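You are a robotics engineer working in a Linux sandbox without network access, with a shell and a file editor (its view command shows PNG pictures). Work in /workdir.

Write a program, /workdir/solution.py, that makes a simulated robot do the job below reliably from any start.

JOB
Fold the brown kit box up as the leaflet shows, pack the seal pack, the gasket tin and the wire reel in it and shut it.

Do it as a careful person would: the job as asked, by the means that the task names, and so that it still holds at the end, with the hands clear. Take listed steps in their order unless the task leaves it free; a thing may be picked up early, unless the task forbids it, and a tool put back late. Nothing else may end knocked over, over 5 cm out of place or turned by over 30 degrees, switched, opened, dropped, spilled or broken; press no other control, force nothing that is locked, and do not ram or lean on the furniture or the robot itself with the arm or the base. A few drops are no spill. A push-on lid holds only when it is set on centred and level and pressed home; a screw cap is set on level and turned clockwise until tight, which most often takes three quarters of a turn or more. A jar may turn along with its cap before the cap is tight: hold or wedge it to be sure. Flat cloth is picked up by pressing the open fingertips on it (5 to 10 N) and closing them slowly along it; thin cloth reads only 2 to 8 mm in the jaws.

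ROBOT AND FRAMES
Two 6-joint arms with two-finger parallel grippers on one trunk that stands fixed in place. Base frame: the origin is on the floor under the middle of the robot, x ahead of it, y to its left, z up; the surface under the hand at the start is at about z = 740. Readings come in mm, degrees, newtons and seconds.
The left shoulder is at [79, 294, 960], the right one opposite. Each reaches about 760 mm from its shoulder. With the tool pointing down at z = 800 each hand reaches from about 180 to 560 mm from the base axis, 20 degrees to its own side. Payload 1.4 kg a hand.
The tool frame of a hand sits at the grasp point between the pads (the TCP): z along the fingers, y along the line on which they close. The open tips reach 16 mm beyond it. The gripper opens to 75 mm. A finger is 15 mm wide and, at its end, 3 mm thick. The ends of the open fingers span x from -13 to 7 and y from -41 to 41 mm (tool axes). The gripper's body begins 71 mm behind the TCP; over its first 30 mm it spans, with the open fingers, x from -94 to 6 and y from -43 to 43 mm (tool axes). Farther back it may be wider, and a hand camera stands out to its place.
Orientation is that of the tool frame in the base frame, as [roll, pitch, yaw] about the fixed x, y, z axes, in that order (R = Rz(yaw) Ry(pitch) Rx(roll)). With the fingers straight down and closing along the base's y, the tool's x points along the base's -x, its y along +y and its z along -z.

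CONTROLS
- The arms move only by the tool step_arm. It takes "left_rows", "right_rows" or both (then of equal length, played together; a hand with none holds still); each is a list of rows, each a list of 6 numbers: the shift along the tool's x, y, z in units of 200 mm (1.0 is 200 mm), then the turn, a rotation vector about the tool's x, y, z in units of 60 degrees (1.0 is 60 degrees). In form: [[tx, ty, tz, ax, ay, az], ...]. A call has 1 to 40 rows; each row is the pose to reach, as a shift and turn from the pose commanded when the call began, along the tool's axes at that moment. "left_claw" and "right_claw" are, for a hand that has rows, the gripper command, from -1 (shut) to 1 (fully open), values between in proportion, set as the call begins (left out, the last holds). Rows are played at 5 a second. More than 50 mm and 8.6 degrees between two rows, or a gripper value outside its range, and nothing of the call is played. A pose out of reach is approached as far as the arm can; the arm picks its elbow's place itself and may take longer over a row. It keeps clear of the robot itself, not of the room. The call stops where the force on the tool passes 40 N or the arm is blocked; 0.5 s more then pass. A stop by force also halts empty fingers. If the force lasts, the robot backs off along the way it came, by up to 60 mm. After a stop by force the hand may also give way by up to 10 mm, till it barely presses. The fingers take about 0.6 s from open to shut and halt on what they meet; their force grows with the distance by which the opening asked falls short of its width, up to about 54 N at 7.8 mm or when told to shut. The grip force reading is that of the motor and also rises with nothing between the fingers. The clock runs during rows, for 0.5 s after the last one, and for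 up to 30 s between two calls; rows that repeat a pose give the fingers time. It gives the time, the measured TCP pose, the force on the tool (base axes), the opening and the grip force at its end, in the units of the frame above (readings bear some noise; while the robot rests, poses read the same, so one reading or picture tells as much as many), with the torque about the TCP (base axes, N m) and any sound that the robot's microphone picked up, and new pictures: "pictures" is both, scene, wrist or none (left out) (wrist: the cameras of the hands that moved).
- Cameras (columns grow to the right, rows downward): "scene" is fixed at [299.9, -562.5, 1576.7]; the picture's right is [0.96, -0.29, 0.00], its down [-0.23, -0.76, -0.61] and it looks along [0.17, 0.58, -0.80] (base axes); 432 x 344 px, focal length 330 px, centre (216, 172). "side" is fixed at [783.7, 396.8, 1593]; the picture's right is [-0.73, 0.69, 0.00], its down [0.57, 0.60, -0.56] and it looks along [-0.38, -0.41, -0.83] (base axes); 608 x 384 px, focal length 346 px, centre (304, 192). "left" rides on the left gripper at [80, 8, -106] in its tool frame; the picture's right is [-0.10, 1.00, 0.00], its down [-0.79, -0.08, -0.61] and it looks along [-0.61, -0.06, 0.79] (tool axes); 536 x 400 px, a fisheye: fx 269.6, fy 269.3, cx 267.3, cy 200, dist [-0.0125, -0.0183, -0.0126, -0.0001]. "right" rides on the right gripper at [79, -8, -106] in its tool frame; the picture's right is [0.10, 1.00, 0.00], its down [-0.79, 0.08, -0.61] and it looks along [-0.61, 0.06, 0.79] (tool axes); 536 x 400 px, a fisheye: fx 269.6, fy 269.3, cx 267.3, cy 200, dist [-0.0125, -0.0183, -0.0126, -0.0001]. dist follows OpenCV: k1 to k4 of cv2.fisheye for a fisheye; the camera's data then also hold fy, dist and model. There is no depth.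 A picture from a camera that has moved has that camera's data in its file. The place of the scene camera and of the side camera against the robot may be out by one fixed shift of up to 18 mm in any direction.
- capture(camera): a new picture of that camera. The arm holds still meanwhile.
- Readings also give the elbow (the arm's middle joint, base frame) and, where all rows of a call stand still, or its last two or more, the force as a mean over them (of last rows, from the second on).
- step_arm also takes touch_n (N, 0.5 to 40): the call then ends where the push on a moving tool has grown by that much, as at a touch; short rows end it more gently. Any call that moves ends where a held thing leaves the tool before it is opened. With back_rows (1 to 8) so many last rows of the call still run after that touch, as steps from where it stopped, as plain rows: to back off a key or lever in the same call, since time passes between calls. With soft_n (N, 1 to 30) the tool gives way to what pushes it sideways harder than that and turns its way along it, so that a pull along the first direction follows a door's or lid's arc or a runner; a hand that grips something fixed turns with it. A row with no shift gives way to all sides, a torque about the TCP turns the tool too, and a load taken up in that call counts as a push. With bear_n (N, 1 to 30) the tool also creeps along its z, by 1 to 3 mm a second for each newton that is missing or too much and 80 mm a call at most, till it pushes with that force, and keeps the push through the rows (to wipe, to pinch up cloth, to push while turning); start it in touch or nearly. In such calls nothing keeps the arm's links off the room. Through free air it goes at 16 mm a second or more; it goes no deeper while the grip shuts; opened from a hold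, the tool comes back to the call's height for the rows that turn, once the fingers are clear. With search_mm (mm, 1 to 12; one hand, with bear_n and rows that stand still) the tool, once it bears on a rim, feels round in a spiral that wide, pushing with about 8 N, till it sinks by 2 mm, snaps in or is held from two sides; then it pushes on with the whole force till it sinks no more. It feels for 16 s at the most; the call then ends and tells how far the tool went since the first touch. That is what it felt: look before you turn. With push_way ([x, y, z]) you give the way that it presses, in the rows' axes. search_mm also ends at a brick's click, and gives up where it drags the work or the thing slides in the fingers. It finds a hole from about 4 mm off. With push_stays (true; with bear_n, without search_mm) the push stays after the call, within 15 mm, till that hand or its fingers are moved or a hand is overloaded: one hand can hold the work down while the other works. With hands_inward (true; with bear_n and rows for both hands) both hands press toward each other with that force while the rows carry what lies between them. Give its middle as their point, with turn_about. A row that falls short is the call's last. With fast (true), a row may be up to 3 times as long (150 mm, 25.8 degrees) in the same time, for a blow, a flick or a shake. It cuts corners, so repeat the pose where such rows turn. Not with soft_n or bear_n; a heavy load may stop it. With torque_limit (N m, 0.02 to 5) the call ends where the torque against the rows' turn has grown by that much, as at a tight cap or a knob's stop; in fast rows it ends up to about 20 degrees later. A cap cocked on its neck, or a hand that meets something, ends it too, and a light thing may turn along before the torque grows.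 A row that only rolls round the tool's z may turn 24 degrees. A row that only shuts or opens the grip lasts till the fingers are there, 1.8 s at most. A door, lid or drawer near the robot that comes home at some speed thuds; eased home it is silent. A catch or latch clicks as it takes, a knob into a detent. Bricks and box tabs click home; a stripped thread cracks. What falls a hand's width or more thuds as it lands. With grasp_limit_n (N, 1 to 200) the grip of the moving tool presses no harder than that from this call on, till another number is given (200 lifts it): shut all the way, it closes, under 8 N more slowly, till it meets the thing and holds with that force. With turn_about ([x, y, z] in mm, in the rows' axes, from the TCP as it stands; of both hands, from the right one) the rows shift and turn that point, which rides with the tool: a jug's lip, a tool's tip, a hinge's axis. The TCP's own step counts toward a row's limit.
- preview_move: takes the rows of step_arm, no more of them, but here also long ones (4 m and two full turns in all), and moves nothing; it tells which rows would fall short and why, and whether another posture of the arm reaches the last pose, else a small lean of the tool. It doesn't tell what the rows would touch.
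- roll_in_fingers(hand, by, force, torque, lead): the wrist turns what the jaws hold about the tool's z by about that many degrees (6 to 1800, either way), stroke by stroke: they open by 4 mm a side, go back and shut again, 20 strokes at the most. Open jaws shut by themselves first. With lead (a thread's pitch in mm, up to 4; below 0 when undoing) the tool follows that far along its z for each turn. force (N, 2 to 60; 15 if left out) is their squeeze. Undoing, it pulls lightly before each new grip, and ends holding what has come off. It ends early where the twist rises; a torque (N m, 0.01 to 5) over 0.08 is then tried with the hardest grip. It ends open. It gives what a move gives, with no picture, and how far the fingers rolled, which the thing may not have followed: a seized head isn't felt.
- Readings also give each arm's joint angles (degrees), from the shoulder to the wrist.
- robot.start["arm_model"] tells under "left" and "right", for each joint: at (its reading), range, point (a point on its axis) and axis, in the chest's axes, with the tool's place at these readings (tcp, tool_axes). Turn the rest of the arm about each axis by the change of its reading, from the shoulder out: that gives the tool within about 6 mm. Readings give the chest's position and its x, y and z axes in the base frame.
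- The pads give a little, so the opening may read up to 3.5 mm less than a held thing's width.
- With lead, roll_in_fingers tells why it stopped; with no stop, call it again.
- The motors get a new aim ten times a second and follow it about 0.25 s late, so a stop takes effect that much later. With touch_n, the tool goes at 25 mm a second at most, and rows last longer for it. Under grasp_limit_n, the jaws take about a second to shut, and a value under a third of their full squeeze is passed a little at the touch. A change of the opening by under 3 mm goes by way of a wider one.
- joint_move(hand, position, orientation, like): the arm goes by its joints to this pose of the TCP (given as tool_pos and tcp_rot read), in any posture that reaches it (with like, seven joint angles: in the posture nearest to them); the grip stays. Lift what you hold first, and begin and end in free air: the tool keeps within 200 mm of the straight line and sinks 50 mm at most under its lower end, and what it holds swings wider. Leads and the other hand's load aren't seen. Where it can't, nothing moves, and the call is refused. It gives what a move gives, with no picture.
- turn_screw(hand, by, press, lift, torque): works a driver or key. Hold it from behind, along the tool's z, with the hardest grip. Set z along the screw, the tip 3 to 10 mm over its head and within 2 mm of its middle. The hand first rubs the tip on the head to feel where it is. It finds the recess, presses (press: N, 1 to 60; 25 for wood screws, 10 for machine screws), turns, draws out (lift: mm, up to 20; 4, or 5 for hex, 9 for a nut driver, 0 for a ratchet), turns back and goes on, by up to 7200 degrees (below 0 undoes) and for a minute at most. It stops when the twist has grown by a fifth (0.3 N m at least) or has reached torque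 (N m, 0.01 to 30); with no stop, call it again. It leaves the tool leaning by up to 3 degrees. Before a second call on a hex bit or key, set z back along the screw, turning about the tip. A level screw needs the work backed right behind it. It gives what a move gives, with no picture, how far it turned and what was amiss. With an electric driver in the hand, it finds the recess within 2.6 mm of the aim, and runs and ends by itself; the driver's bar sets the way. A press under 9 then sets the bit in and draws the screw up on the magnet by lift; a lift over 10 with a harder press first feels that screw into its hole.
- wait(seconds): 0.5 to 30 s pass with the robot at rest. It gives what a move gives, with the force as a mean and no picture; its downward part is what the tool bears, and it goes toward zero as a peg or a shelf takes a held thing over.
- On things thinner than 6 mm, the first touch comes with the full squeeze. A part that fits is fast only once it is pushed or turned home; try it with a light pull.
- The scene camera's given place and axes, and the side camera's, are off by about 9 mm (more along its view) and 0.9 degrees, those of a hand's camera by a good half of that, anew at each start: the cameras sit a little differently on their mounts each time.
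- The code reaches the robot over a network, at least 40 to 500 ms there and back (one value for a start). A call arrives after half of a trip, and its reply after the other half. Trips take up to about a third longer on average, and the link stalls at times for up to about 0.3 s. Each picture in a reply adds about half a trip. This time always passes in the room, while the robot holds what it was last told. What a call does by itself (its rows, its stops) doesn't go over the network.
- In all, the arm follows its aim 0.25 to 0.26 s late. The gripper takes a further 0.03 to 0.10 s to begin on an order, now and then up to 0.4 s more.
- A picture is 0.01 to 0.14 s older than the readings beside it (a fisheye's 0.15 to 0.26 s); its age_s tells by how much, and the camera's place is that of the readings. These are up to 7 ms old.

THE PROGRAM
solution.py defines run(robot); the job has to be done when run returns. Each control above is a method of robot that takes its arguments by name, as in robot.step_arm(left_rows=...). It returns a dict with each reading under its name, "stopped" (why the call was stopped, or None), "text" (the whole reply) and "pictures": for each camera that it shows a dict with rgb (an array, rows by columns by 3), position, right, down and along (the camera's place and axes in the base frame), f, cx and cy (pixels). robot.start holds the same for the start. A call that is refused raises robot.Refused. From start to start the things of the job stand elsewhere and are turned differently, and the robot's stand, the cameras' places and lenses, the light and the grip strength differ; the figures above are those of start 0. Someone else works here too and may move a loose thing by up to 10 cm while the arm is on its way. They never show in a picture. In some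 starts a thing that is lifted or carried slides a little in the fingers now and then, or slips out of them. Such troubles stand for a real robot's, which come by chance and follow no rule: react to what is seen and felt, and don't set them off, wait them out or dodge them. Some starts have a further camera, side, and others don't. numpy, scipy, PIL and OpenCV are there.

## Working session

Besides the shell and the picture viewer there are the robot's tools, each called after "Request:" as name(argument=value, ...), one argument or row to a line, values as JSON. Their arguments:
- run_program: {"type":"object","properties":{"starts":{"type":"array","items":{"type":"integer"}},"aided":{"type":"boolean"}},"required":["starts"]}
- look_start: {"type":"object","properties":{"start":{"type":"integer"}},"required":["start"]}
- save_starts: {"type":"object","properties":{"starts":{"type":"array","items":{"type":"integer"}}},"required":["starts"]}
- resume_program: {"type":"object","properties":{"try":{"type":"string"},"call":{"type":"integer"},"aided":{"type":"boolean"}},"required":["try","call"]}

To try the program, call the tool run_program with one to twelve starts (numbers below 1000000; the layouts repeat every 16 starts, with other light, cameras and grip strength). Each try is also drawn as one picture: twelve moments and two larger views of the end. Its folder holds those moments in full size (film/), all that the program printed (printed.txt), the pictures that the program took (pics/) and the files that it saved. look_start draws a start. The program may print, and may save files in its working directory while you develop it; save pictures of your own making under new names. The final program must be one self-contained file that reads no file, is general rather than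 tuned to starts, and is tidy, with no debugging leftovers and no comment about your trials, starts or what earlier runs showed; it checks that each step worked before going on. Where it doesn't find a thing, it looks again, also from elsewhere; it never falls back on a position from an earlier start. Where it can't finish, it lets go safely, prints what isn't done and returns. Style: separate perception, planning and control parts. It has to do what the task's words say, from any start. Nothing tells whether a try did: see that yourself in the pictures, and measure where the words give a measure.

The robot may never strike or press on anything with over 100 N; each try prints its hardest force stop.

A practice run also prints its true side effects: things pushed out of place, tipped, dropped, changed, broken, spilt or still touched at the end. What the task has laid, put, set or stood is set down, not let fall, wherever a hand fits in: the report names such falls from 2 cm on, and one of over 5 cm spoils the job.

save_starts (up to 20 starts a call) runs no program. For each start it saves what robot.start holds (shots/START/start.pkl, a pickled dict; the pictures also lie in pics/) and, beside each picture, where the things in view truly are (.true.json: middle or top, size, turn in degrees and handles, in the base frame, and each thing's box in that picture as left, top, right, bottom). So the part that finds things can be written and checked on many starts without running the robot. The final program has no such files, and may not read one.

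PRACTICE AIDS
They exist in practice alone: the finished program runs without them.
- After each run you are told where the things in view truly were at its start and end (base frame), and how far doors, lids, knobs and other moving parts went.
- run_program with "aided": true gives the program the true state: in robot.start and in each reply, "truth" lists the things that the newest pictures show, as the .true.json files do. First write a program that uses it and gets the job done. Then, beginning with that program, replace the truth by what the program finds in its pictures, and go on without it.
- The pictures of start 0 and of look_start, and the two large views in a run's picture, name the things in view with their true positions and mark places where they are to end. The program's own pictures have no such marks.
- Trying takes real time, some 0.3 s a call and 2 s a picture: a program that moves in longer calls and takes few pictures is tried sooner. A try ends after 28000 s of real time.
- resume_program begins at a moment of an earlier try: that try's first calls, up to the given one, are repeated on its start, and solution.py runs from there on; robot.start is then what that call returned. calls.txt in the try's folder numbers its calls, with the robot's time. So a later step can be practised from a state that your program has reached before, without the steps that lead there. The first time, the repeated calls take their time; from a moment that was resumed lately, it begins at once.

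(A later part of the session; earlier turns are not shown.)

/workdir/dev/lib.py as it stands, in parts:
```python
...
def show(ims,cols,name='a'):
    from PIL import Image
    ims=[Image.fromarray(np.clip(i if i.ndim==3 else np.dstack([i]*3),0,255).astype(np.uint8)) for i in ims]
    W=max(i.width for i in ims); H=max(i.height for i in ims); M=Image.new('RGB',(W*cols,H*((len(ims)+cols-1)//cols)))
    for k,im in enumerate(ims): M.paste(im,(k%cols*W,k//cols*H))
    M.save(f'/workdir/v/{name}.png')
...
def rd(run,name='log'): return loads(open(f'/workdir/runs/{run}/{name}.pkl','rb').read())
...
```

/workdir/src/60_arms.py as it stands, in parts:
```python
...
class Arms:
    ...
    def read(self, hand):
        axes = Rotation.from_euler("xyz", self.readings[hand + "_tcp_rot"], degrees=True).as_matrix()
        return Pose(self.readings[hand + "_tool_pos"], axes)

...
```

```bash
cd /workdir; for s in 32 35 37 42 28 18 24 22 17 23 25 29; do echo "--- $s $(head -1 runs/070_start$s/dev.txt)"; grep -E "MISHAP|GAP|FAILED|Error|== end" runs/070_start$s/dev.txt | cut -c1-210; done; sed -n '/== 3/,$p' runs/070_start24/dev.txt | cut -c1-220
```

```text
--- 32 layout 10 variant 0
== end 13 call 444 clock 1112 real 1561
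--- 35 layout 3 variant 0
  MISHAP ('stopped in row 25 (left hand): the held thing left the tool; the commanded pose is now the measured one',) ['play:1523', 'travel:1474', 'travel:2302', 'move:2007']
  MISHAP ("stopped in row 7 (left hand): the force on the tool changed by as much as was asked; the commanded pose now lies on the row's line, as far along as the tool got",) ['play:1523', 'follow:1451', 'let_g
== end 13 call 444 clock 1137 real 1530
--- 37 layout 6 variant 1
  MISHAP ('an ear holds the inner wall up',) ['free_ears:1846', 'lock_front:1830', 'g:2337', 'attempt:2071']
  MISHAP ('stopped in row 6 (right hand): the arm was blocked; the commanded pose is now the measured one',) ['play:1523', 'follow:1451', 'press_tabs:1870', 'lock_front:1834']
('FAILED', Failed('the box is not in a state that can be made out'))
== end 7 call 470 clock 1098 real 1682
--- 42 layout 13 variant 2
  MISHAP ('stopped in row 6 (right hand): the arm was blocked; the commanded pose is now the measured one',) ['play:1523', 'follow:1451', 'follow:2320', 'press_tabs:1870']
('FAILED', Failed('the box is not in a state that can be made out'))
== end 7 call 289 clock 713 real 1115
--- 28 layout 0 variant 0
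  MISHAP ('stopped in row 5 (left hand): the held thing left the tool; the commanded pose is now the measured one',) ['play:1523', 'follow:1451', 'move:2005', 'handle:2095']
  MISHAP ("stopped in row 3 (left hand): the force on the tool changed by as much as was asked; the commanded pose now lies on the row's line, as far along as the tool got",) ['play:1523', 'follow:1451', 'let_g
== end 13 call 437 clock 1084 real 1517
--- 18 layout 0 variant 0
== end 13 call 424 clock 1047 real 1484
--- 24 layout 1 variant 2
  MISHAP ('out of reach',) ['play:1523', 'follow:1451', 'pin:1679', 'crease_sides:1766']
  MISHAP ('out of reach',) ['play:1523', 'follow:1451', 'withdraw:1493', 'let_go:1498']
== end 3 call 160 clock 440 real 694
--- 22 layout 9 variant 2
  MISHAP ('stopped in row 12 (right hand): the held thing left the tool; the commanded pose is now the measured one',) ['play:1523', 'follow:1451', 'crease_front:1807', 'attempt:2071']
== end 8 call 459 clock 1009 real 1521
--- 17 layout 1 variant 2
== end 8 call 357 clock 842 real 1240
--- 23 layout 0 variant 0
== end 13 call 448 clock 1097 real 1517
--- 25 layout 5 variant 0
  MISHAP ('stopped in row 5 (right hand): the force on the tool passed its limit at 40 N (the readings are from after the stop); the commanded pose is now the measured one',) ['play:1523', 'follow:1451', 'creas
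== end 13 call 459 clock 1076 real 1526
--- 29 layout 10 variant 0
  GAP 503 left [9.3 0.9]
== end 13 call 552 clock 1256 real 1808
== 3 crease the sides call 77 real 330
[91] t217 n2 q0.90 at 422,1,0.7 err -9.7,-14.6,-1.3 BW=0/-0 LID=11/12 FL=1/1
  pinch right w2.8 F8
[126] t322 n4 q0.86 at 350,30,5.2 err -8.2,-12.7,-1.8 LID=7/7 FL=17/18 nS=17/16 fS=11/10
  pinch right w2.7 F10
  # 142 ["left hand out of reach, approached as far as the arm can: row 12 (row 12: the arm would meet the robot's body;"]
  MISHAP ('out of reach',) ['play:1523', 'follow:1451', 'pin:1679', 'crease_sides:1766']
  # 144 ['heard: thud']
  # 145 ["left hand out of reach, approached as far as the arm can: row 1 (row 1: the arm would meet the robot's body; s"]
  MISHAP ('out of reach',) ['play:1523', 'follow:1451', 'withdraw:1493', 'let_go:1498']
  anchor left [3.1 0.9] [2.4 0.6] False
[160] t440 n8 q-0.06 at 350,16,5.2 err 128.8,1.4,-151.8 LID=11/nan FL=17/nan nS=22/nan fS=22/nan
box in (guess, before)]
             ~~~^^^^^^^^^^^^^^^^^^^^^^^^^^^^^^^^^^^^^^^^^^^^^^^^
  File "solution.py", line 2255, in fit_init
    def fit_init(s,*a,**k): _fit(s,*a,**k); FITS.append(s)
                            ~~~~^^^^^^^^^^
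  File "solution.py", line 671, in __init__
    slopes, offsets = self.measure(reach)
                      ~~~~~~~~~~~~^^^^^^^
  File "solution.py", line 692, in measure
    offsets = contour.offsets(camera, reach)
  File "solution.py", line 604, in offsets
    left, right = sample(camera.card, pixels + aside), sample(camera.card, pixels - aside)
                  ~~~~~~^^^^^^^^^^^^^^^^^^^^^^^^^^^^^
  File "solution.py", line 482, in sample
    values = cv2.remap(image, grid[..., 0], grid[..., 1], cv2.INTER_LINEAR)
cv2.error: OpenCV(4.12.0) /io/opencv/modules/imgproc/src/imgwarp.cpp:1703: error: (-215:Assertion failed) !_map1.empty() in function 'remap'


== end 3 call 160 clock 440 real 694
```

View /workdir/runs/070_start24/film.png

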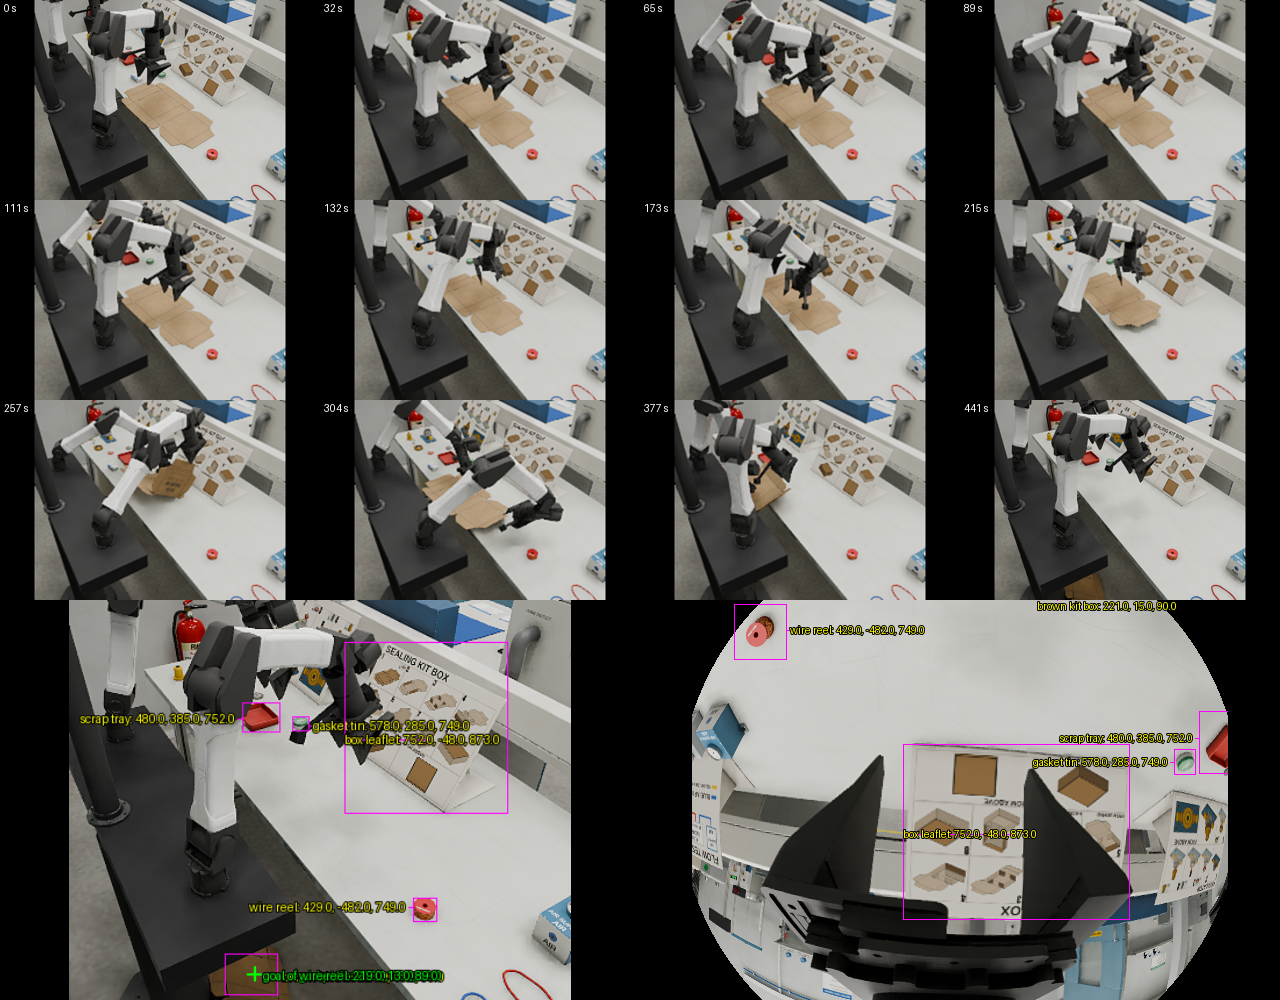

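```bash
cd /workdir; sed -n '/== 4/,$p' runs/070_start42/dev.txt | cut -c1-230; echo; sed -n '/== 4/,$p' runs/070_start37/dev.txt | cut -c1-230
```

```text
== 4 raise the sides call 111 real 445
[129] t302 n2 q0.88 at 458,33,1.1 err -2.1,0.7,0.1 fS=75/75
[150] t345 n2 q0.86 at 458,33,1.2 err -2.3,1.0,0.2 nS=78/78
== 5 fold the ears in call 150 real 542
  pinch left w2.1 F59
[164] t382 n2 q0.88 at 456,35,2.8 err -2.0,1.6,-0.2 fS=76/76 fFE=80/78
  pinch left w2.0 F59
[178] t418 n2 q0.86 at 457,37,1.4 err -2.1,1.1,0.4 nS=79/78 nFE=80/79
  pinch right w2.0 F59
[192] t456 n2 q0.85 at 454,34,-0.1 err -1.7,-0.1,-0.1 fS=76/76 fBE=88/88
  pinch right w2.2 F59
[206] t498 n2 q0.86 at 454,33,0.4 err -1.4,0.4,0.4 nS=78/79 nBE=87/88
== 6 raise the front wall call 206 real 742
  pinch right w2.8 F9
[220] t530 n2 q0.85 at 454,34,0.4 err -1.4,0.6,0.4 FW=7/7
[239] t570 n2 q0.74 at 452,32,0.5 err -2.6,-1.4,0.5 FW=56/57 WT=24/28 IW=7/2
== 7 lock the inner wall call 239 real 834
  T0 [242] lock_front FW95 WT51 IW24 nFE120 fFE120 nS78 fS78 d [0. 0. 0.] z0 L [32. 66. 58.] w52 F[-0.  0. 16.] R [-15. -31.   1.] w0 F[-1. -1. 19.]
  T1 [244] free_ears FW93 WT52 IW26 nFE109 fFE112 nS81 fS80 d [0. 0. 0.] z0 L [31. 67. 59.] w52 F[-3.  3.  6.] R [-15. -31.   1.] w0 F[-0. -0. 20.]
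  T2 [246] free_ears FW93 WT44 IW45 nFE108 fFE111 nS82 fS82 d [0. 0. 0.] z0 L [31. 68. 52.] w52 F[-2.  1. 11.] R [-15. -31.   1.] w0 F[-0. -0. 19.]
  T3 [248] free_ears FW91 WT48 IW47 nFE96 fFE98 nS83 fS83 d [0. 0. 0.] z0 L [31. 69. 50.] w52 F[-2.  1.  4.] R [-15. -31.   1.] w0 F[-0. -1. 20.]
  T4 [250] free_ears FW91 WT40 IW79 nFE94 fFE94 nS84 fS84 d [0. 0. 0.] z0 L [32. 69. 35.] w52 F[-1. -0.  5.] R [-15. -31.   1.] w0 F[ 0. -1. 20.]
  T5 [252] free_ears FW87 WT44 IW81 nFE89 fFE89 nS84 fS84 d [0. 0. 0.] z0 L [32. 67. 28.] w52 F[-2.  0.  4.] R [-15. -31.   1.] w0 F[ 1. -0. 19.]
  T6 [254] free_ears FW88 WT44 IW85 nFE89 fFE89 nS84 fS84 d [0. 0. 0.] z0 L [30. 68. 25.] w52 F[-1. -2.  2.] R [-15. -31.   1.] w0 F[-1. -0. 20.]
  T7 [256] squeeze FW89 WT41 IW107 nFE90 fFE90 nS86 fS86 d [0. 0. 0.] z0 L [30. 71.  9.] w34 F[-2.  1.  1.] R [-15. -31.   1.] w0 F[-0. -0. 20.]
  T8 [258] squeeze FW91 WT57 IW122 nFE90 fFE90 nS88 fS88 d [0. 0. 0.] z0 L [30. 80.  8.] w8 F[-2.  1. -1.] R [-15. -31.   1.] w0 F[-1. -1. 20.]
  T9 [260] squeeze FW90 WT59 IW120 nFE90 fFE90 nS88 fS88 d [0. 0. 0.] z0 L [30. 80.  8.] w9 F[ 0. -0. -2.] R [-15. -31.   1.] w0 F[-0. -1. 20.]
  T10 [263] press_tabs FW90 WT60 IW120 nFE90 fFE90 nS88 fS88 d [0. 0. 0.] z1 L [30. 80.  9.] w9 F[-1. -1. -1.] R [-49.  88.  62.] w0 F[-2. -1.  1.]
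  T11 [265] press_tabs FW90 WT60 IW119 nFE90 fFE90 nS88 fS88 d [0. 0. 0.] z1 L [30. 80.  7.] w9 F[-0.  1.  2.] R [-49.  87.  59.] w0 F[-0. -1.  8.]
  T12 [267] press_tabs FW90 WT61 IW118 nFE90 fFE90 nS88 fS88 d [0. 0. 0.] z1 L [30. 81.  6.] w9 F[ 0. -1.  6.] R [-49.  87.  57.] w0 F[-1.  0. 12.]
  # 269 ['stopped in row 6 (right hand): the arm was blocked; the commanded pose is now the measured one']
  MISHAP ('stopped in row 6 (right hand): the arm was blocked; the commanded pose is now the measured one',) ['play:1523', 'follow:1451', 'follow:2320', 'press_tabs:1870']
  T13 [269] press_tabs FW90 WT65 IW114 nFE90 fFE90 nS88 fS88 d [0. 0. 0.] z1 L [30. 80.  8.] w9 F[-1.  0.  1.] R [-50.  90.  67.] w0 F[-0.  1. -1.]
  anchor right [6.8 2.8] [3.  0.4] False
  anchor left [5.5 1. ] [5.4 1.2] False
  # 278 ['heard: thud']
[289] t713 n8 q-0.01 at 452,32,0.5 err 303.4,-235.4,125.5 FW=90/57 WT=80/27 IW=99/84 nS=89/83 nFE=90/83 nBE=88/84 fS=89/83 fFE=90/83 fBE=87/-9
('FAILED', Failed('the box is not in a state that can be made out'))
== end 7 call 289 clock 713 real 1115

== 4 raise the sides call 127 real 483
[146] t343 n2 q0.85 at 457,21,-1.5 err -3.2,-3.9,-0.5 fS=76/76
[168] t384 n2 q0.82 at 457,22,-1.5 err -3.3,-3.1,-0.5 nS=75/74
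== 5 fold the ears in call 168 real 578
  pinch left w2.0 F54
[182] t421 n2 q0.82 at 456,23,-1.1 err -3.9,-3.5,-1.1 fS=77/77 fFE=88/86
  pinch left w2.2 F54
[196] t456 n2 q0.84 at 455,25,-2.1 err -3.7,-3.7,-1.1 nS=76/75 nFE=88/86
  pinch right w2.5 F54
[210] t493 n2 q0.84 at 454,23,-2.5 err -3.8,-5.3,-0.5 fS=77/77 fBE=88/89
  pinch right w2.0 F54
[224] t534 n2 q0.83 at 454,21,-1.9 err -3.1,-4.7,-0.9 nS=74/75 nBE=88/88
== 6 raise the front wall call 224 real 780
  pinch right w2.5 F9
[238] t565 n2 q0.82 at 453,21,-1.8 err -3.8,-5.2,-0.8 FW=7/7 nW=-3/0
[257] t604 n2 q0.74 at 454,20,-2.0 err -3.4,-6.0,-1.0 FW=54/55 WT=25/30 IW=9/2
== 7 lock the inner wall call 257 real 871
  T0 [260] lock_front FW94 WT55 IW24 nFE116 fFE116 nS81 fS81 d [0. 0. 0.] z0 L [30. 68. 57.] w52 F[ 0.  1. 13.] R [-16. -32.  -1.] w0 F[ 0. -1. 19.]
  T1 [262] free_ears FW92 WT55 IW24 nFE107 fFE107 nS82 fS82 d [0. 0. 0.] z0 L [30. 69. 59.] w52 F[-1.  2.  6.] R [-16. -32.  -1.] w0 F[ 0.  0. 19.]
  T2 [264] free_ears FW92 WT45 IW46 nFE105 fFE105 nS82 fS82 d [ 0. -1.  0.] z0 L [30. 70. 52.] w52 F[-1.  2. 11.] R [-16. -32.  -1.] w0 F[ 0.  0. 19.]
  T3 [266] free_ears FW92 WT48 IW44 nFE102 fFE101 nS83 fS83 d [ 0. -1.  0.] z0 L [30. 70. 52.] w52 F[-2.  2.  5.] R [-16. -32.  -1.] w0 F[ 0.  0. 19.]
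  T4 [268] free_ears FW91 WT45 IW54 nFE101 fFE100 nS84 fS83 d [ 0. -1.  0.] z0 L [30. 71. 49.] w52 F[-1.  2. 10.] R [-16. -32.  -1.] w0 F[ 1.  0. 20.]
  T5 [270] free_ears FW91 WT45 IW54 nFE96 fFE96 nS83 fS83 d [ 0. -1.  0.] z0 L [30. 71. 50.] w52 F[1. 2. 5.] R [-16. -32.  -1.] w0 F[-0. -1. 18.]
  T6 [272] free_ears FW91 WT41 IW76 nFE94 fFE94 nS84 fS84 d [ 0. -1.  0.] z0 L [30. 74. 40.] w52 F[-1.  1.  7.] R [-16. -32.  -1.] w0 F[ 0. -1. 19.]
  T7 [274] free_ears FW91 WT47 IW74 nFE94 fFE94 nS84 fS84 d [ 0. -1.  0.] z0 L [30. 73. 36.] w52 F[-1.  1.  4.] R [-16. -32.  -1.] w0 F[ 0. -1. 19.]
  T8 [276] free_ears FW91 WT47 IW80 nFE93 fFE93 nS85 fS85 d [ 0. -1.  0.] z0 L [31. 72. 31.] w52 F[-0. -0.  4.] R [-16. -32.  -1.] w0 F[ 0. -0. 20.]
  MISHAP ('an ear holds the inner wall up',) ['free_ears:1846', 'lock_front:1830', 'g:2337', 'attempt:2071']
[287] t687 n4 q0.72 at 454,21,-2.1 err -3.2,-4.0,-1.1 FW=55/56 WT=-1/30 IW=76/42 nS=74/75 nFE=59/86 fS=77/77 fFE=114/86
  T9 [290] lock_front FW81 WT30 IW42 nFE87 fFE87 nS75 fS77 d [0. 0. 0.] z0 L [31. 65. 64.] w75 F[-0.  2.  1.] R [-18. -32.  -1.] w0 F[-0.  1. 19.]
  T10 [292] lock_front FW92 WT22 IW62 nFE102 fFE99 nS78 fS78 d [1. 0. 0.] z0 L [31. 70. 58.] w46 F[-2.  3. 13.] R [-18. -32.  -1.] w0 F[ 1.  1. 19.]
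  T11 [294] free_ears FW89 WT35 IW58 nFE99 fFE94 nS80 fS80 d [1. 0. 0.] z0 L [30. 71. 55.] w46 F[ 1. -0.  4.] R [-18. -32.  -1.] w0 F[ 1. -0. 19.]
  T12 [296] free_ears FW91 WT34 IW64 nFE102 fFE98 nS82 fS82 d [1. 0. 0.] z0 L [30. 67. 50.] w46 F[-2.  3.  9.] R [-18. -32.  -1.] w0 F[ 1. -0. 19.]
  T13 [298] free_ears FW91 WT36 IW64 nFE98 fFE95 nS82 fS82 d [1. 0. 0.] z0 L [30. 68. 50.] w46 F[-0. -0.  4.] R [-18. -32.  -1.] w0 F[-0. -0. 19.]
  T14 [300] free_ears FW91 WT35 IW77 nFE96 fFE94 nS84 fS82 d [1. 0. 0.] z0 L [30. 67. 42.] w46 F[-1.  1.  7.] R [-18. -32.  -1.] w0 F[ 0.  0. 19.]
  T15 [302] free_ears FW91 WT43 IW75 nFE94 fFE94 nS84 fS84 d [1. 0. 0.] z0 L [30. 67. 38.] w46 F[-3.  2.  5.] R [-18. -32.  -1.] w0 F[ 1.  1. 19.]
  T16 [304] free_ears FW90 WT45 IW82 nFE93 fFE93 nS85 fS85 d [1. 0. 0.] z0 L [31. 60. 26.] w46 F[0. 1. 2.] R [-18. -32.  -1.] w0 F[ 1.  0. 19.]
  T17 [306] squeeze FW90 WT52 IW113 nFE90 fFE90 nS87 fS87 d [1. 0. 0.] z0 L [32. 75. 21.] w17 F[ 3. -1.  6.] R [-18. -32.  -1.] w0 F[ 1. -1. 19.]
  T18 [308] squeeze FW91 WT58 IW121 nFE90 fFE90 nS88 fS88 d [1. 0. 0.] z0 L [32. 80. 20.] w8 F[-0.  1.  2.] R [-18. -32.  -1.] w0 F[-0.  0. 19.]
  T19 [310] squeeze FW90 WT59 IW121 nFE90 fFE90 nS88 fS88 d [1. 0. 0.] z0 L [32. 79. 20.] w8 F[-1. -1.  0.] R [-18. -32.  -1.] w0 F[ 1.  0. 19.]
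  T20 [313] press_tabs FW90 WT59 IW120 nFE90 fFE90 nS88 fS88 d [1. 0. 0.] z1 L [32. 79. 20.] w8 F[-1. -1.  0.] R [-49.  87.  61.] w0 F[-0.  0.  0.]
  T21 [315] press_tabs FW90 WT60 IW120 nFE90 fFE90 nS88 fS88 d [1. 0. 0.] z1 L [32. 79. 19.] w9 F[-1.  0.  6.] R [-49.  86.  57.] w0 F[-2. -2.  9.]
  T22 [317] press_tabs FW90 WT60 IW120 nFE90 fFE90 nS88 fS88 d [1. 0. 0.] z1 L [32. 80. 18.] w9 F[-1. -0. 10.] R [-49.  85.  55.] w0 F[-2. -2. 12.]
  T23 [319] press_tabs FW90 WT60 IW119 nFE90 fFE90 nS88 fS88 d [1. 0. 0.] z1 L [32. 80. 17.] w9 F[-1.  1. 16.] R [-50.  85.  53.] w0 F[-1. -1. 16.]
  T24 [321] press_tabs FW90 WT60 IW119 nFE90 fFE90 nS88 fS88 d [0. 0. 0.] z1 L [32. 78. 19.] w9 F[-1.  1.  2.] R [-49.  87.  60.] w0 F[ 0. -0.  0.]
  T25 [323] press_tabs FW90 WT54 IW120 nFE90 fFE90 nS88 fS88 d [ 0.  1. -1.] z1 L [33. 78. 19.] w12 F[-1.  2.  0.] R [-48.  87.  61.] w0 F[-0.  0.  0.]
  T26 [325] press_tabs FW90 WT57 IW114 nFE90 fFE90 nS88 fS88 d [ 0.  0. -1.] z1 L [33. 76. 19.] w14 F[-3. -0. -1.] R [-48.  87.  58.] w0 F[-1.  1.  7.]
  T27 [327] squeeze FW90 WT59 IW120 nFE90 fFE90 nS88 fS88 d [ 0. -1. -1.] z1 L [33. 78. 19.] w8 F[-1.  1.  0.] R [-48.  87.  57.] w0 F[-1. -1.  8.]
  T28 [329] press_tabs FW90 WT59 IW120 nFE90 fFE90 nS88 fS88 d [ 0. -1. -1.] z1 L [33. 79. 18.] w8 F[ 0.  1. 10.] R [-48.  86.  55.] w0 F[-0. -0. 12.]
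  T29 [331] press_tabs FW90 WT60 IW120 nFE90 fFE90 nS88 fS88 d [ 0. -1. -1.] z1 L [33. 79. 17.] w8 F[-2.  1. 15.] R [-49.  85.  54.] w0 F[-0. -0. 14.]
  T30 [333] press_tabs FW90 WT60 IW120 nFE90 fFE90 nS88 fS88 d [ 0. -1. -1.] z1 L [33. 78. 19.] w8 F[ 2. -2.  3.] R [-48.  86.  60.] w0 F[-0.  0.  0.]
  T31 [335] press_tabs FW90 WT54 IW119 nFE90 fFE90 nS88 fS88 d [-1. -1. -2.] z1 L [34. 77. 19.] w12 F[-1. -0. -0.] R [-48.  87.  61.] w0 F[-0. -0. -0.]
  T32 [337] press_tabs FW90 WT55 IW115 nFE90 fFE90 nS88 fS88 d [-1.  0. -2.] z1 L [34. 76. 19.] w14 F[-1. -0.  0.] R [-48.  87.  58.] w0 F[-1. -1.  7.]
  T33 [339] squeeze FW90 WT59 IW121 nFE90 fFE90 nS88 fS88 d [-1.  0. -2.] z2 L [34. 79. 19.] w9 F[0. 0. 1.] R [-48.  87.  57.] w0 F[-0. -1.  8.]
  T34 [341] press_tabs FW90 WT60 IW120 nFE90 fFE90 nS88 fS88 d [-1.  0. -2.] z2 L [33. 79. 18.] w9 F[ 1. -1. 11.] R [-49.  86.  55.] w0 F[-1. -1. 14.]
  T35 [343] press_tabs FW90 WT60 IW119 nFE90 fFE90 nS88 fS88 d [-1.  0. -2.] z2 L [33. 79. 17.] w9 F[-1.  0. 15.] R [-49.  86.  53.] w0 F[-1. -3. 16.]
  T36 [345] press_tabs FW90 WT60 IW119 nFE90 fFE90 nS88 fS88 d [ 0.  0. -1.] z1 L [34. 79. 19.] w9 F[-2.  0.  0.] R [-51.  11.  70.] w0 F[ 1.  1. -2.]
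  T37 [347] lock_front FW60 WT33 IW70 nFE85 fFE86 nS78 fS77 d [ 0.  5. -1.] z1 L [33. 77. 18.] w70 F[-0. -0. -0.] R [-51.  11.  70.] w0 F[-0. -0.  1.]
  T38 [349] lock_front FW56 WT33 IW70 nFE84 fFE86 nS75 fS77 d [ 0.  4. -1.] z0 L [32. 78. 73.] w70 F[-2.  1. -0.] R [-51.  11.  70.] w0 F[0. 0. 0.]
[357] t815 n4 q0.75 at 453,25,-2.8 err -3.0,-4.3,-0.8 FW=55/56 WT=32/33 IW=70/70 nS=74/75 nFE=63/84 fS=77/77 fFE=107/86
  T39 [360] lock_front FW77 WT29 IW63 nFE97 fFE90 nS75 fS77 d [0. 0. 0.] z0 L [32. 69. 57.] w75 F[ 2.  2. -1.] R [-17. -35.  -1.] w0 F[ 0. -0. 20.]
  T40 [362] lock_front FW93 WT27 IW61 nFE116 fFE108 nS79 fS80 d [0. 0. 0.] z0 L [32. 69. 55.] w45 F[-2.  4. 12.] R [-16. -35.  -1.] w0 F[-1. -0. 19.]
  T41 [364] free_ears FW90 WT31 IW67 nFE112 fFE99 nS82 fS81 d [0. 0. 0.] z0 L [31. 66. 52.] w46 F[2. 0. 5.] R [-17. -35.  -1.] w0 F[ 0. -1. 19.]
  T42 [366] free_ears FW92 WT31 IW68 nFE116 fFE102 nS85 fS82 d [0. 0. 0.] z0 L [31. 64. 48.] w46 F[-0.  2.  9.] R [-17. -35.  -1.] w0 F[-1. -1. 20.]
  T43 [368] free_ears FW91 WT32 IW72 nFE114 fFE98 nS87 fS83 d [0. 0. 0.] z0 L [31. 63. 45.] w46 F[ 2. -1.  6.] R [-17. -35.  -1.] w0 F[-0. -1. 19.]
  T44 [370] free_ears FW91 WT31 IW78 nFE113 fFE97 nS89 fS83 d [0. 0. 0.] z0 L [30. 63. 41.] w46 F[-2.  1.  7.] R [-17. -35.  -1.] w0 F[-1.  0. 20.]
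  T45 [372] free_ears FW88 WT36 IW91 nFE89 fFE89 nS84 fS84 d [0. 0. 0.] z0 L [27. 65. 29.] w46 F[-3.  1.  2.] R [-17. -34.  -1.] w0 F[-1.  0. 20.]
  T46 [374] free_ears FW88 WT36 IW92 nFE89 fFE89 nS84 fS84 d [0. 0. 0.] z0 L [28. 64. 20.] w46 F[1. 1. 2.] R [-17. -34.  -1.] w0 F[ 0. -1. 19.]
  T47 [376] squeeze FW89 WT35 IW110 nFE90 fFE90 nS85 fS85 d [0. 0. 0.] z0 L [30. 72. 14.] w35 F[-3.  1.  2.] R [-17. -35.  -1.] w0 F[-2. -1. 21.]
  T48 [378] squeeze FW91 WT57 IW122 nFE90 fFE90 nS88 fS88 d [0. 0. 0.] z0 L [30. 82. 13.] w8 F[-3.  0. -1.] R [-17. -34.  -1.] w0 F[-0. -1. 20.]
  T49 [380] squeeze FW90 WT59 IW120 nFE90 fFE90 nS88 fS88 d [0. 0. 0.] z0 L [29. 81. 14.] w9 F[-1.  1. -0.] R [-17. -34.  -1.] w0 F[ 0. -1. 20.]
  T50 [383] press_tabs FW90 WT60 IW120 nFE90 fFE90 nS88 fS88 d [ 0. -1.  0.] z1 L [29. 81. 14.] w9 F[-1.  1.  0.] R [-48.  86.  62.] w0 F[-0. -0.  0.]
  T51 [385] press_tabs FW90 WT60 IW119 nFE90 fFE90 nS88 fS88 d [ 0. -1.  0.] z1 L [29. 81. 13.] w9 F[-1.  1.  4.] R [-48.  85.  57.] w0 F[-0. -2.  9.]
  T52 [387] press_tabs FW90 WT61 IW118 nFE90 fFE90 nS88 fS88 d [ 0. -1.  0.] z1 L [29. 82. 12.] w9 F[-0.  0.  8.] R [-49.  85.  55.] w0 F[-1. -2. 13.]
  T53 [389] press_tabs FW90 WT67 IW113 nFE90 fFE90 nS88 fS88 d [ 0. -1.  0.] z1 L [29. 83. 11.] w9 F[ 0.  0. 12.] R [-49.  84.  53.] w0 F[-2. -3. 15.]
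  T54 [391] press_tabs FW90 WT68 IW112 nFE90 fFE90 nS88 fS88 d [ 1. -1.  0.] z1 L [31. 80. 13.] w9 F[-1. -0. -1.] R [-47.  89.  62.] w0 F[ 1.  1. -1.]
  T55 [393] press_tabs FW90 WT56 IW116 nFE90 fFE90 nS88 fS88 d [ 2. -1.  0.] z1 L [32. 80. 14.] w14 F[ 3. -3. -0.] R [-46.  89.  62.] w0 F[-1. -1.  0.]
  T56 [395] press_tabs FW90 WT57 IW116 nFE90 fFE90 nS88 fS88 d [ 2. -1.  0.] z1 L [32. 79. 14.] w14 F[ 1. -1. -0.] R [-47.  88.  57.] w0 F[-2. -1.  8.]
  T57 [397] squeeze FW90 WT60 IW120 nFE90 fFE90 nS88 fS88 d [ 2. -1. -1.] z1 L [32. 81. 14.] w9 F[ 2.  1. -0.] R [-47.  88.  57.] w0 F[-1. -2.  9.]
  T58 [399] press_tabs FW90 WT60 IW120 nFE90 fFE90 nS88 fS88 d [ 2. -1. -1.] z1 L [31. 82. 12.] w9 F[-2.  0. 10.] R [-48.  87.  54.] w0 F[-1. -1. 13.]
  T59 [401] press_tabs FW90 WT60 IW119 nFE90 fFE90 nS88 fS88 d [ 2. -1. -1.] z1 L [31. 82. 11.] w9 F[ 0.  0. 14.] R [-48.  87.  53.] w0 F[-1. -1. 17.]
  T60 [403] press_tabs FW90 WT60 IW119 nFE90 fFE90 nS88 fS88 d [ 1. -2. -1.] z1 L [31. 80. 14.] w8 F[-1.  1. -1.] R [-48.  88.  62.] w0 F[ 0. -1.  1.]
  T61 [405] press_tabs FW90 WT57 IW118 nFE90 fFE90 nS88 fS88 d [ 2. -3.  0.] z1 L [32. 78. 14.] w12 F[-0.  1. -0.] R [-48.  88.  62.] w0 F[-1.  0. -0.]
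  T62 [407] press_tabs FW90 WT58 IW114 nFE90 fFE90 nS88 fS88 d [ 2. -4. -1.] z1 L [32. 77. 14.] w14 F[-1.  1. -0.] R [-47.  87.  57.] w0 F[-2. -2.  8.]
  T63 [409] squeeze FW90 WT60 IW119 nFE90 fFE90 nS88 fS88 d [ 2. -4. -1.] z1 L [32. 78. 14.] w8 F[-0.  0. -0.] R [-47.  87.  57.] w0 F[-1. -1.  8.]
  T64 [411] press_tabs FW90 WT60 IW119 nFE90 fFE90 nS88 fS88 d [ 2. -4. -1.] z1 L [32. 79. 13.] w8 F[-1.  0. 10.] R [-49.  86.  55.] w0 F[-1. -1. 13.]
  T65 [413] press_tabs FW90 WT61 IW119 nFE90 fFE90 nS88 fS88 d [ 2. -4. -1.] z1 L [32. 80. 12.] w8 F[ 0. -0. 14.] R [-49.  86.  53.] w0 F[-1. -1. 16.]
  T66 [415] press_tabs FW90 WT61 IW119 nFE90 fFE90 nS88 fS88 d [ 2. -4. -1.] z1 L [33. 79. 15.] w8 F[ 1. -0. -0.] R [-50.  13.  71.] w0 F[ 2.  0. -0.]
  T67 [417] lock_front FW60 WT36 IW69 nFE85 fFE85 nS79 fS79 d [2. 1. 0.] z1 L [32. 78. 15.] w70 F[ 2. -1. -0.] R [-51.  12.  71.] w0 F[2. 0. 0.]
  T68 [419] lock_front FW56 WT36 IW68 nFE84 fFE85 nS77 fS77 d [ 2.  0. -1.] z1 L [31. 79. 75.] w70 F[ 0. -0. -1.] R [-51.  12.  71.] w0 F[-0.  0. -1.]
[427] t942 n4 q0.74 at 455,28,-3.7 err -2.9,-4.7,-0.7 FW=56/56 WT=37/36 IW=67/68 nS=76/77 nFE=61/84 fS=77/77 fFE=106/85
  # 451 ['stopped in row 6 (right hand): the arm was blocked; the commanded pose is now the measured one']
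  MISHAP ('stopped in row 6 (right hand): the arm was blocked; the commanded pose is now the measured one',) ['play:1523', 'follow:1451', 'press_tabs:1870', 'lock_front:1834']
  anchor right [5.5 2.9] [4.4 0.7] False
  anchor left [5.8 1. ] [3.8 0.9] False
  # 459 ['heard: thud']
[470] t1098 n8 q-0.00 at 455,28,-3.7 err 252.1,-151.7,156.3 FW=90/31 WT=80/24 IW=99/77 nS=89/75 nFE=90/78 nBE=86/83 fS=89/61 fFE=90/86 fBE=88/55
('FAILED', Failed('the box is not in a state that can be made out'))
== end 7 call 470 clock 1098 real 1682
```

```bash
cd /workdir; cat > /tmp/t6.py <<'E'
exec(open('/workdir/dev/lib.py').read())
import sys
T=rd(sys.argv[1],'trace'); ks=[int(k) for k in sys.argv[2:]] or range(len(T))
print(len(T),T[0].shape)
show([cv2.resize(T[k][40:260,100:340],None,fx=1.7,fy=1.7,interpolation=cv2.INTER_CUBIC) for k in ks],4)
E
python3 /tmp/t6.py 070_start42; cat runs/070_start42/printed.txt
```

```text
14 (344, 432, 3)
reached 7
```

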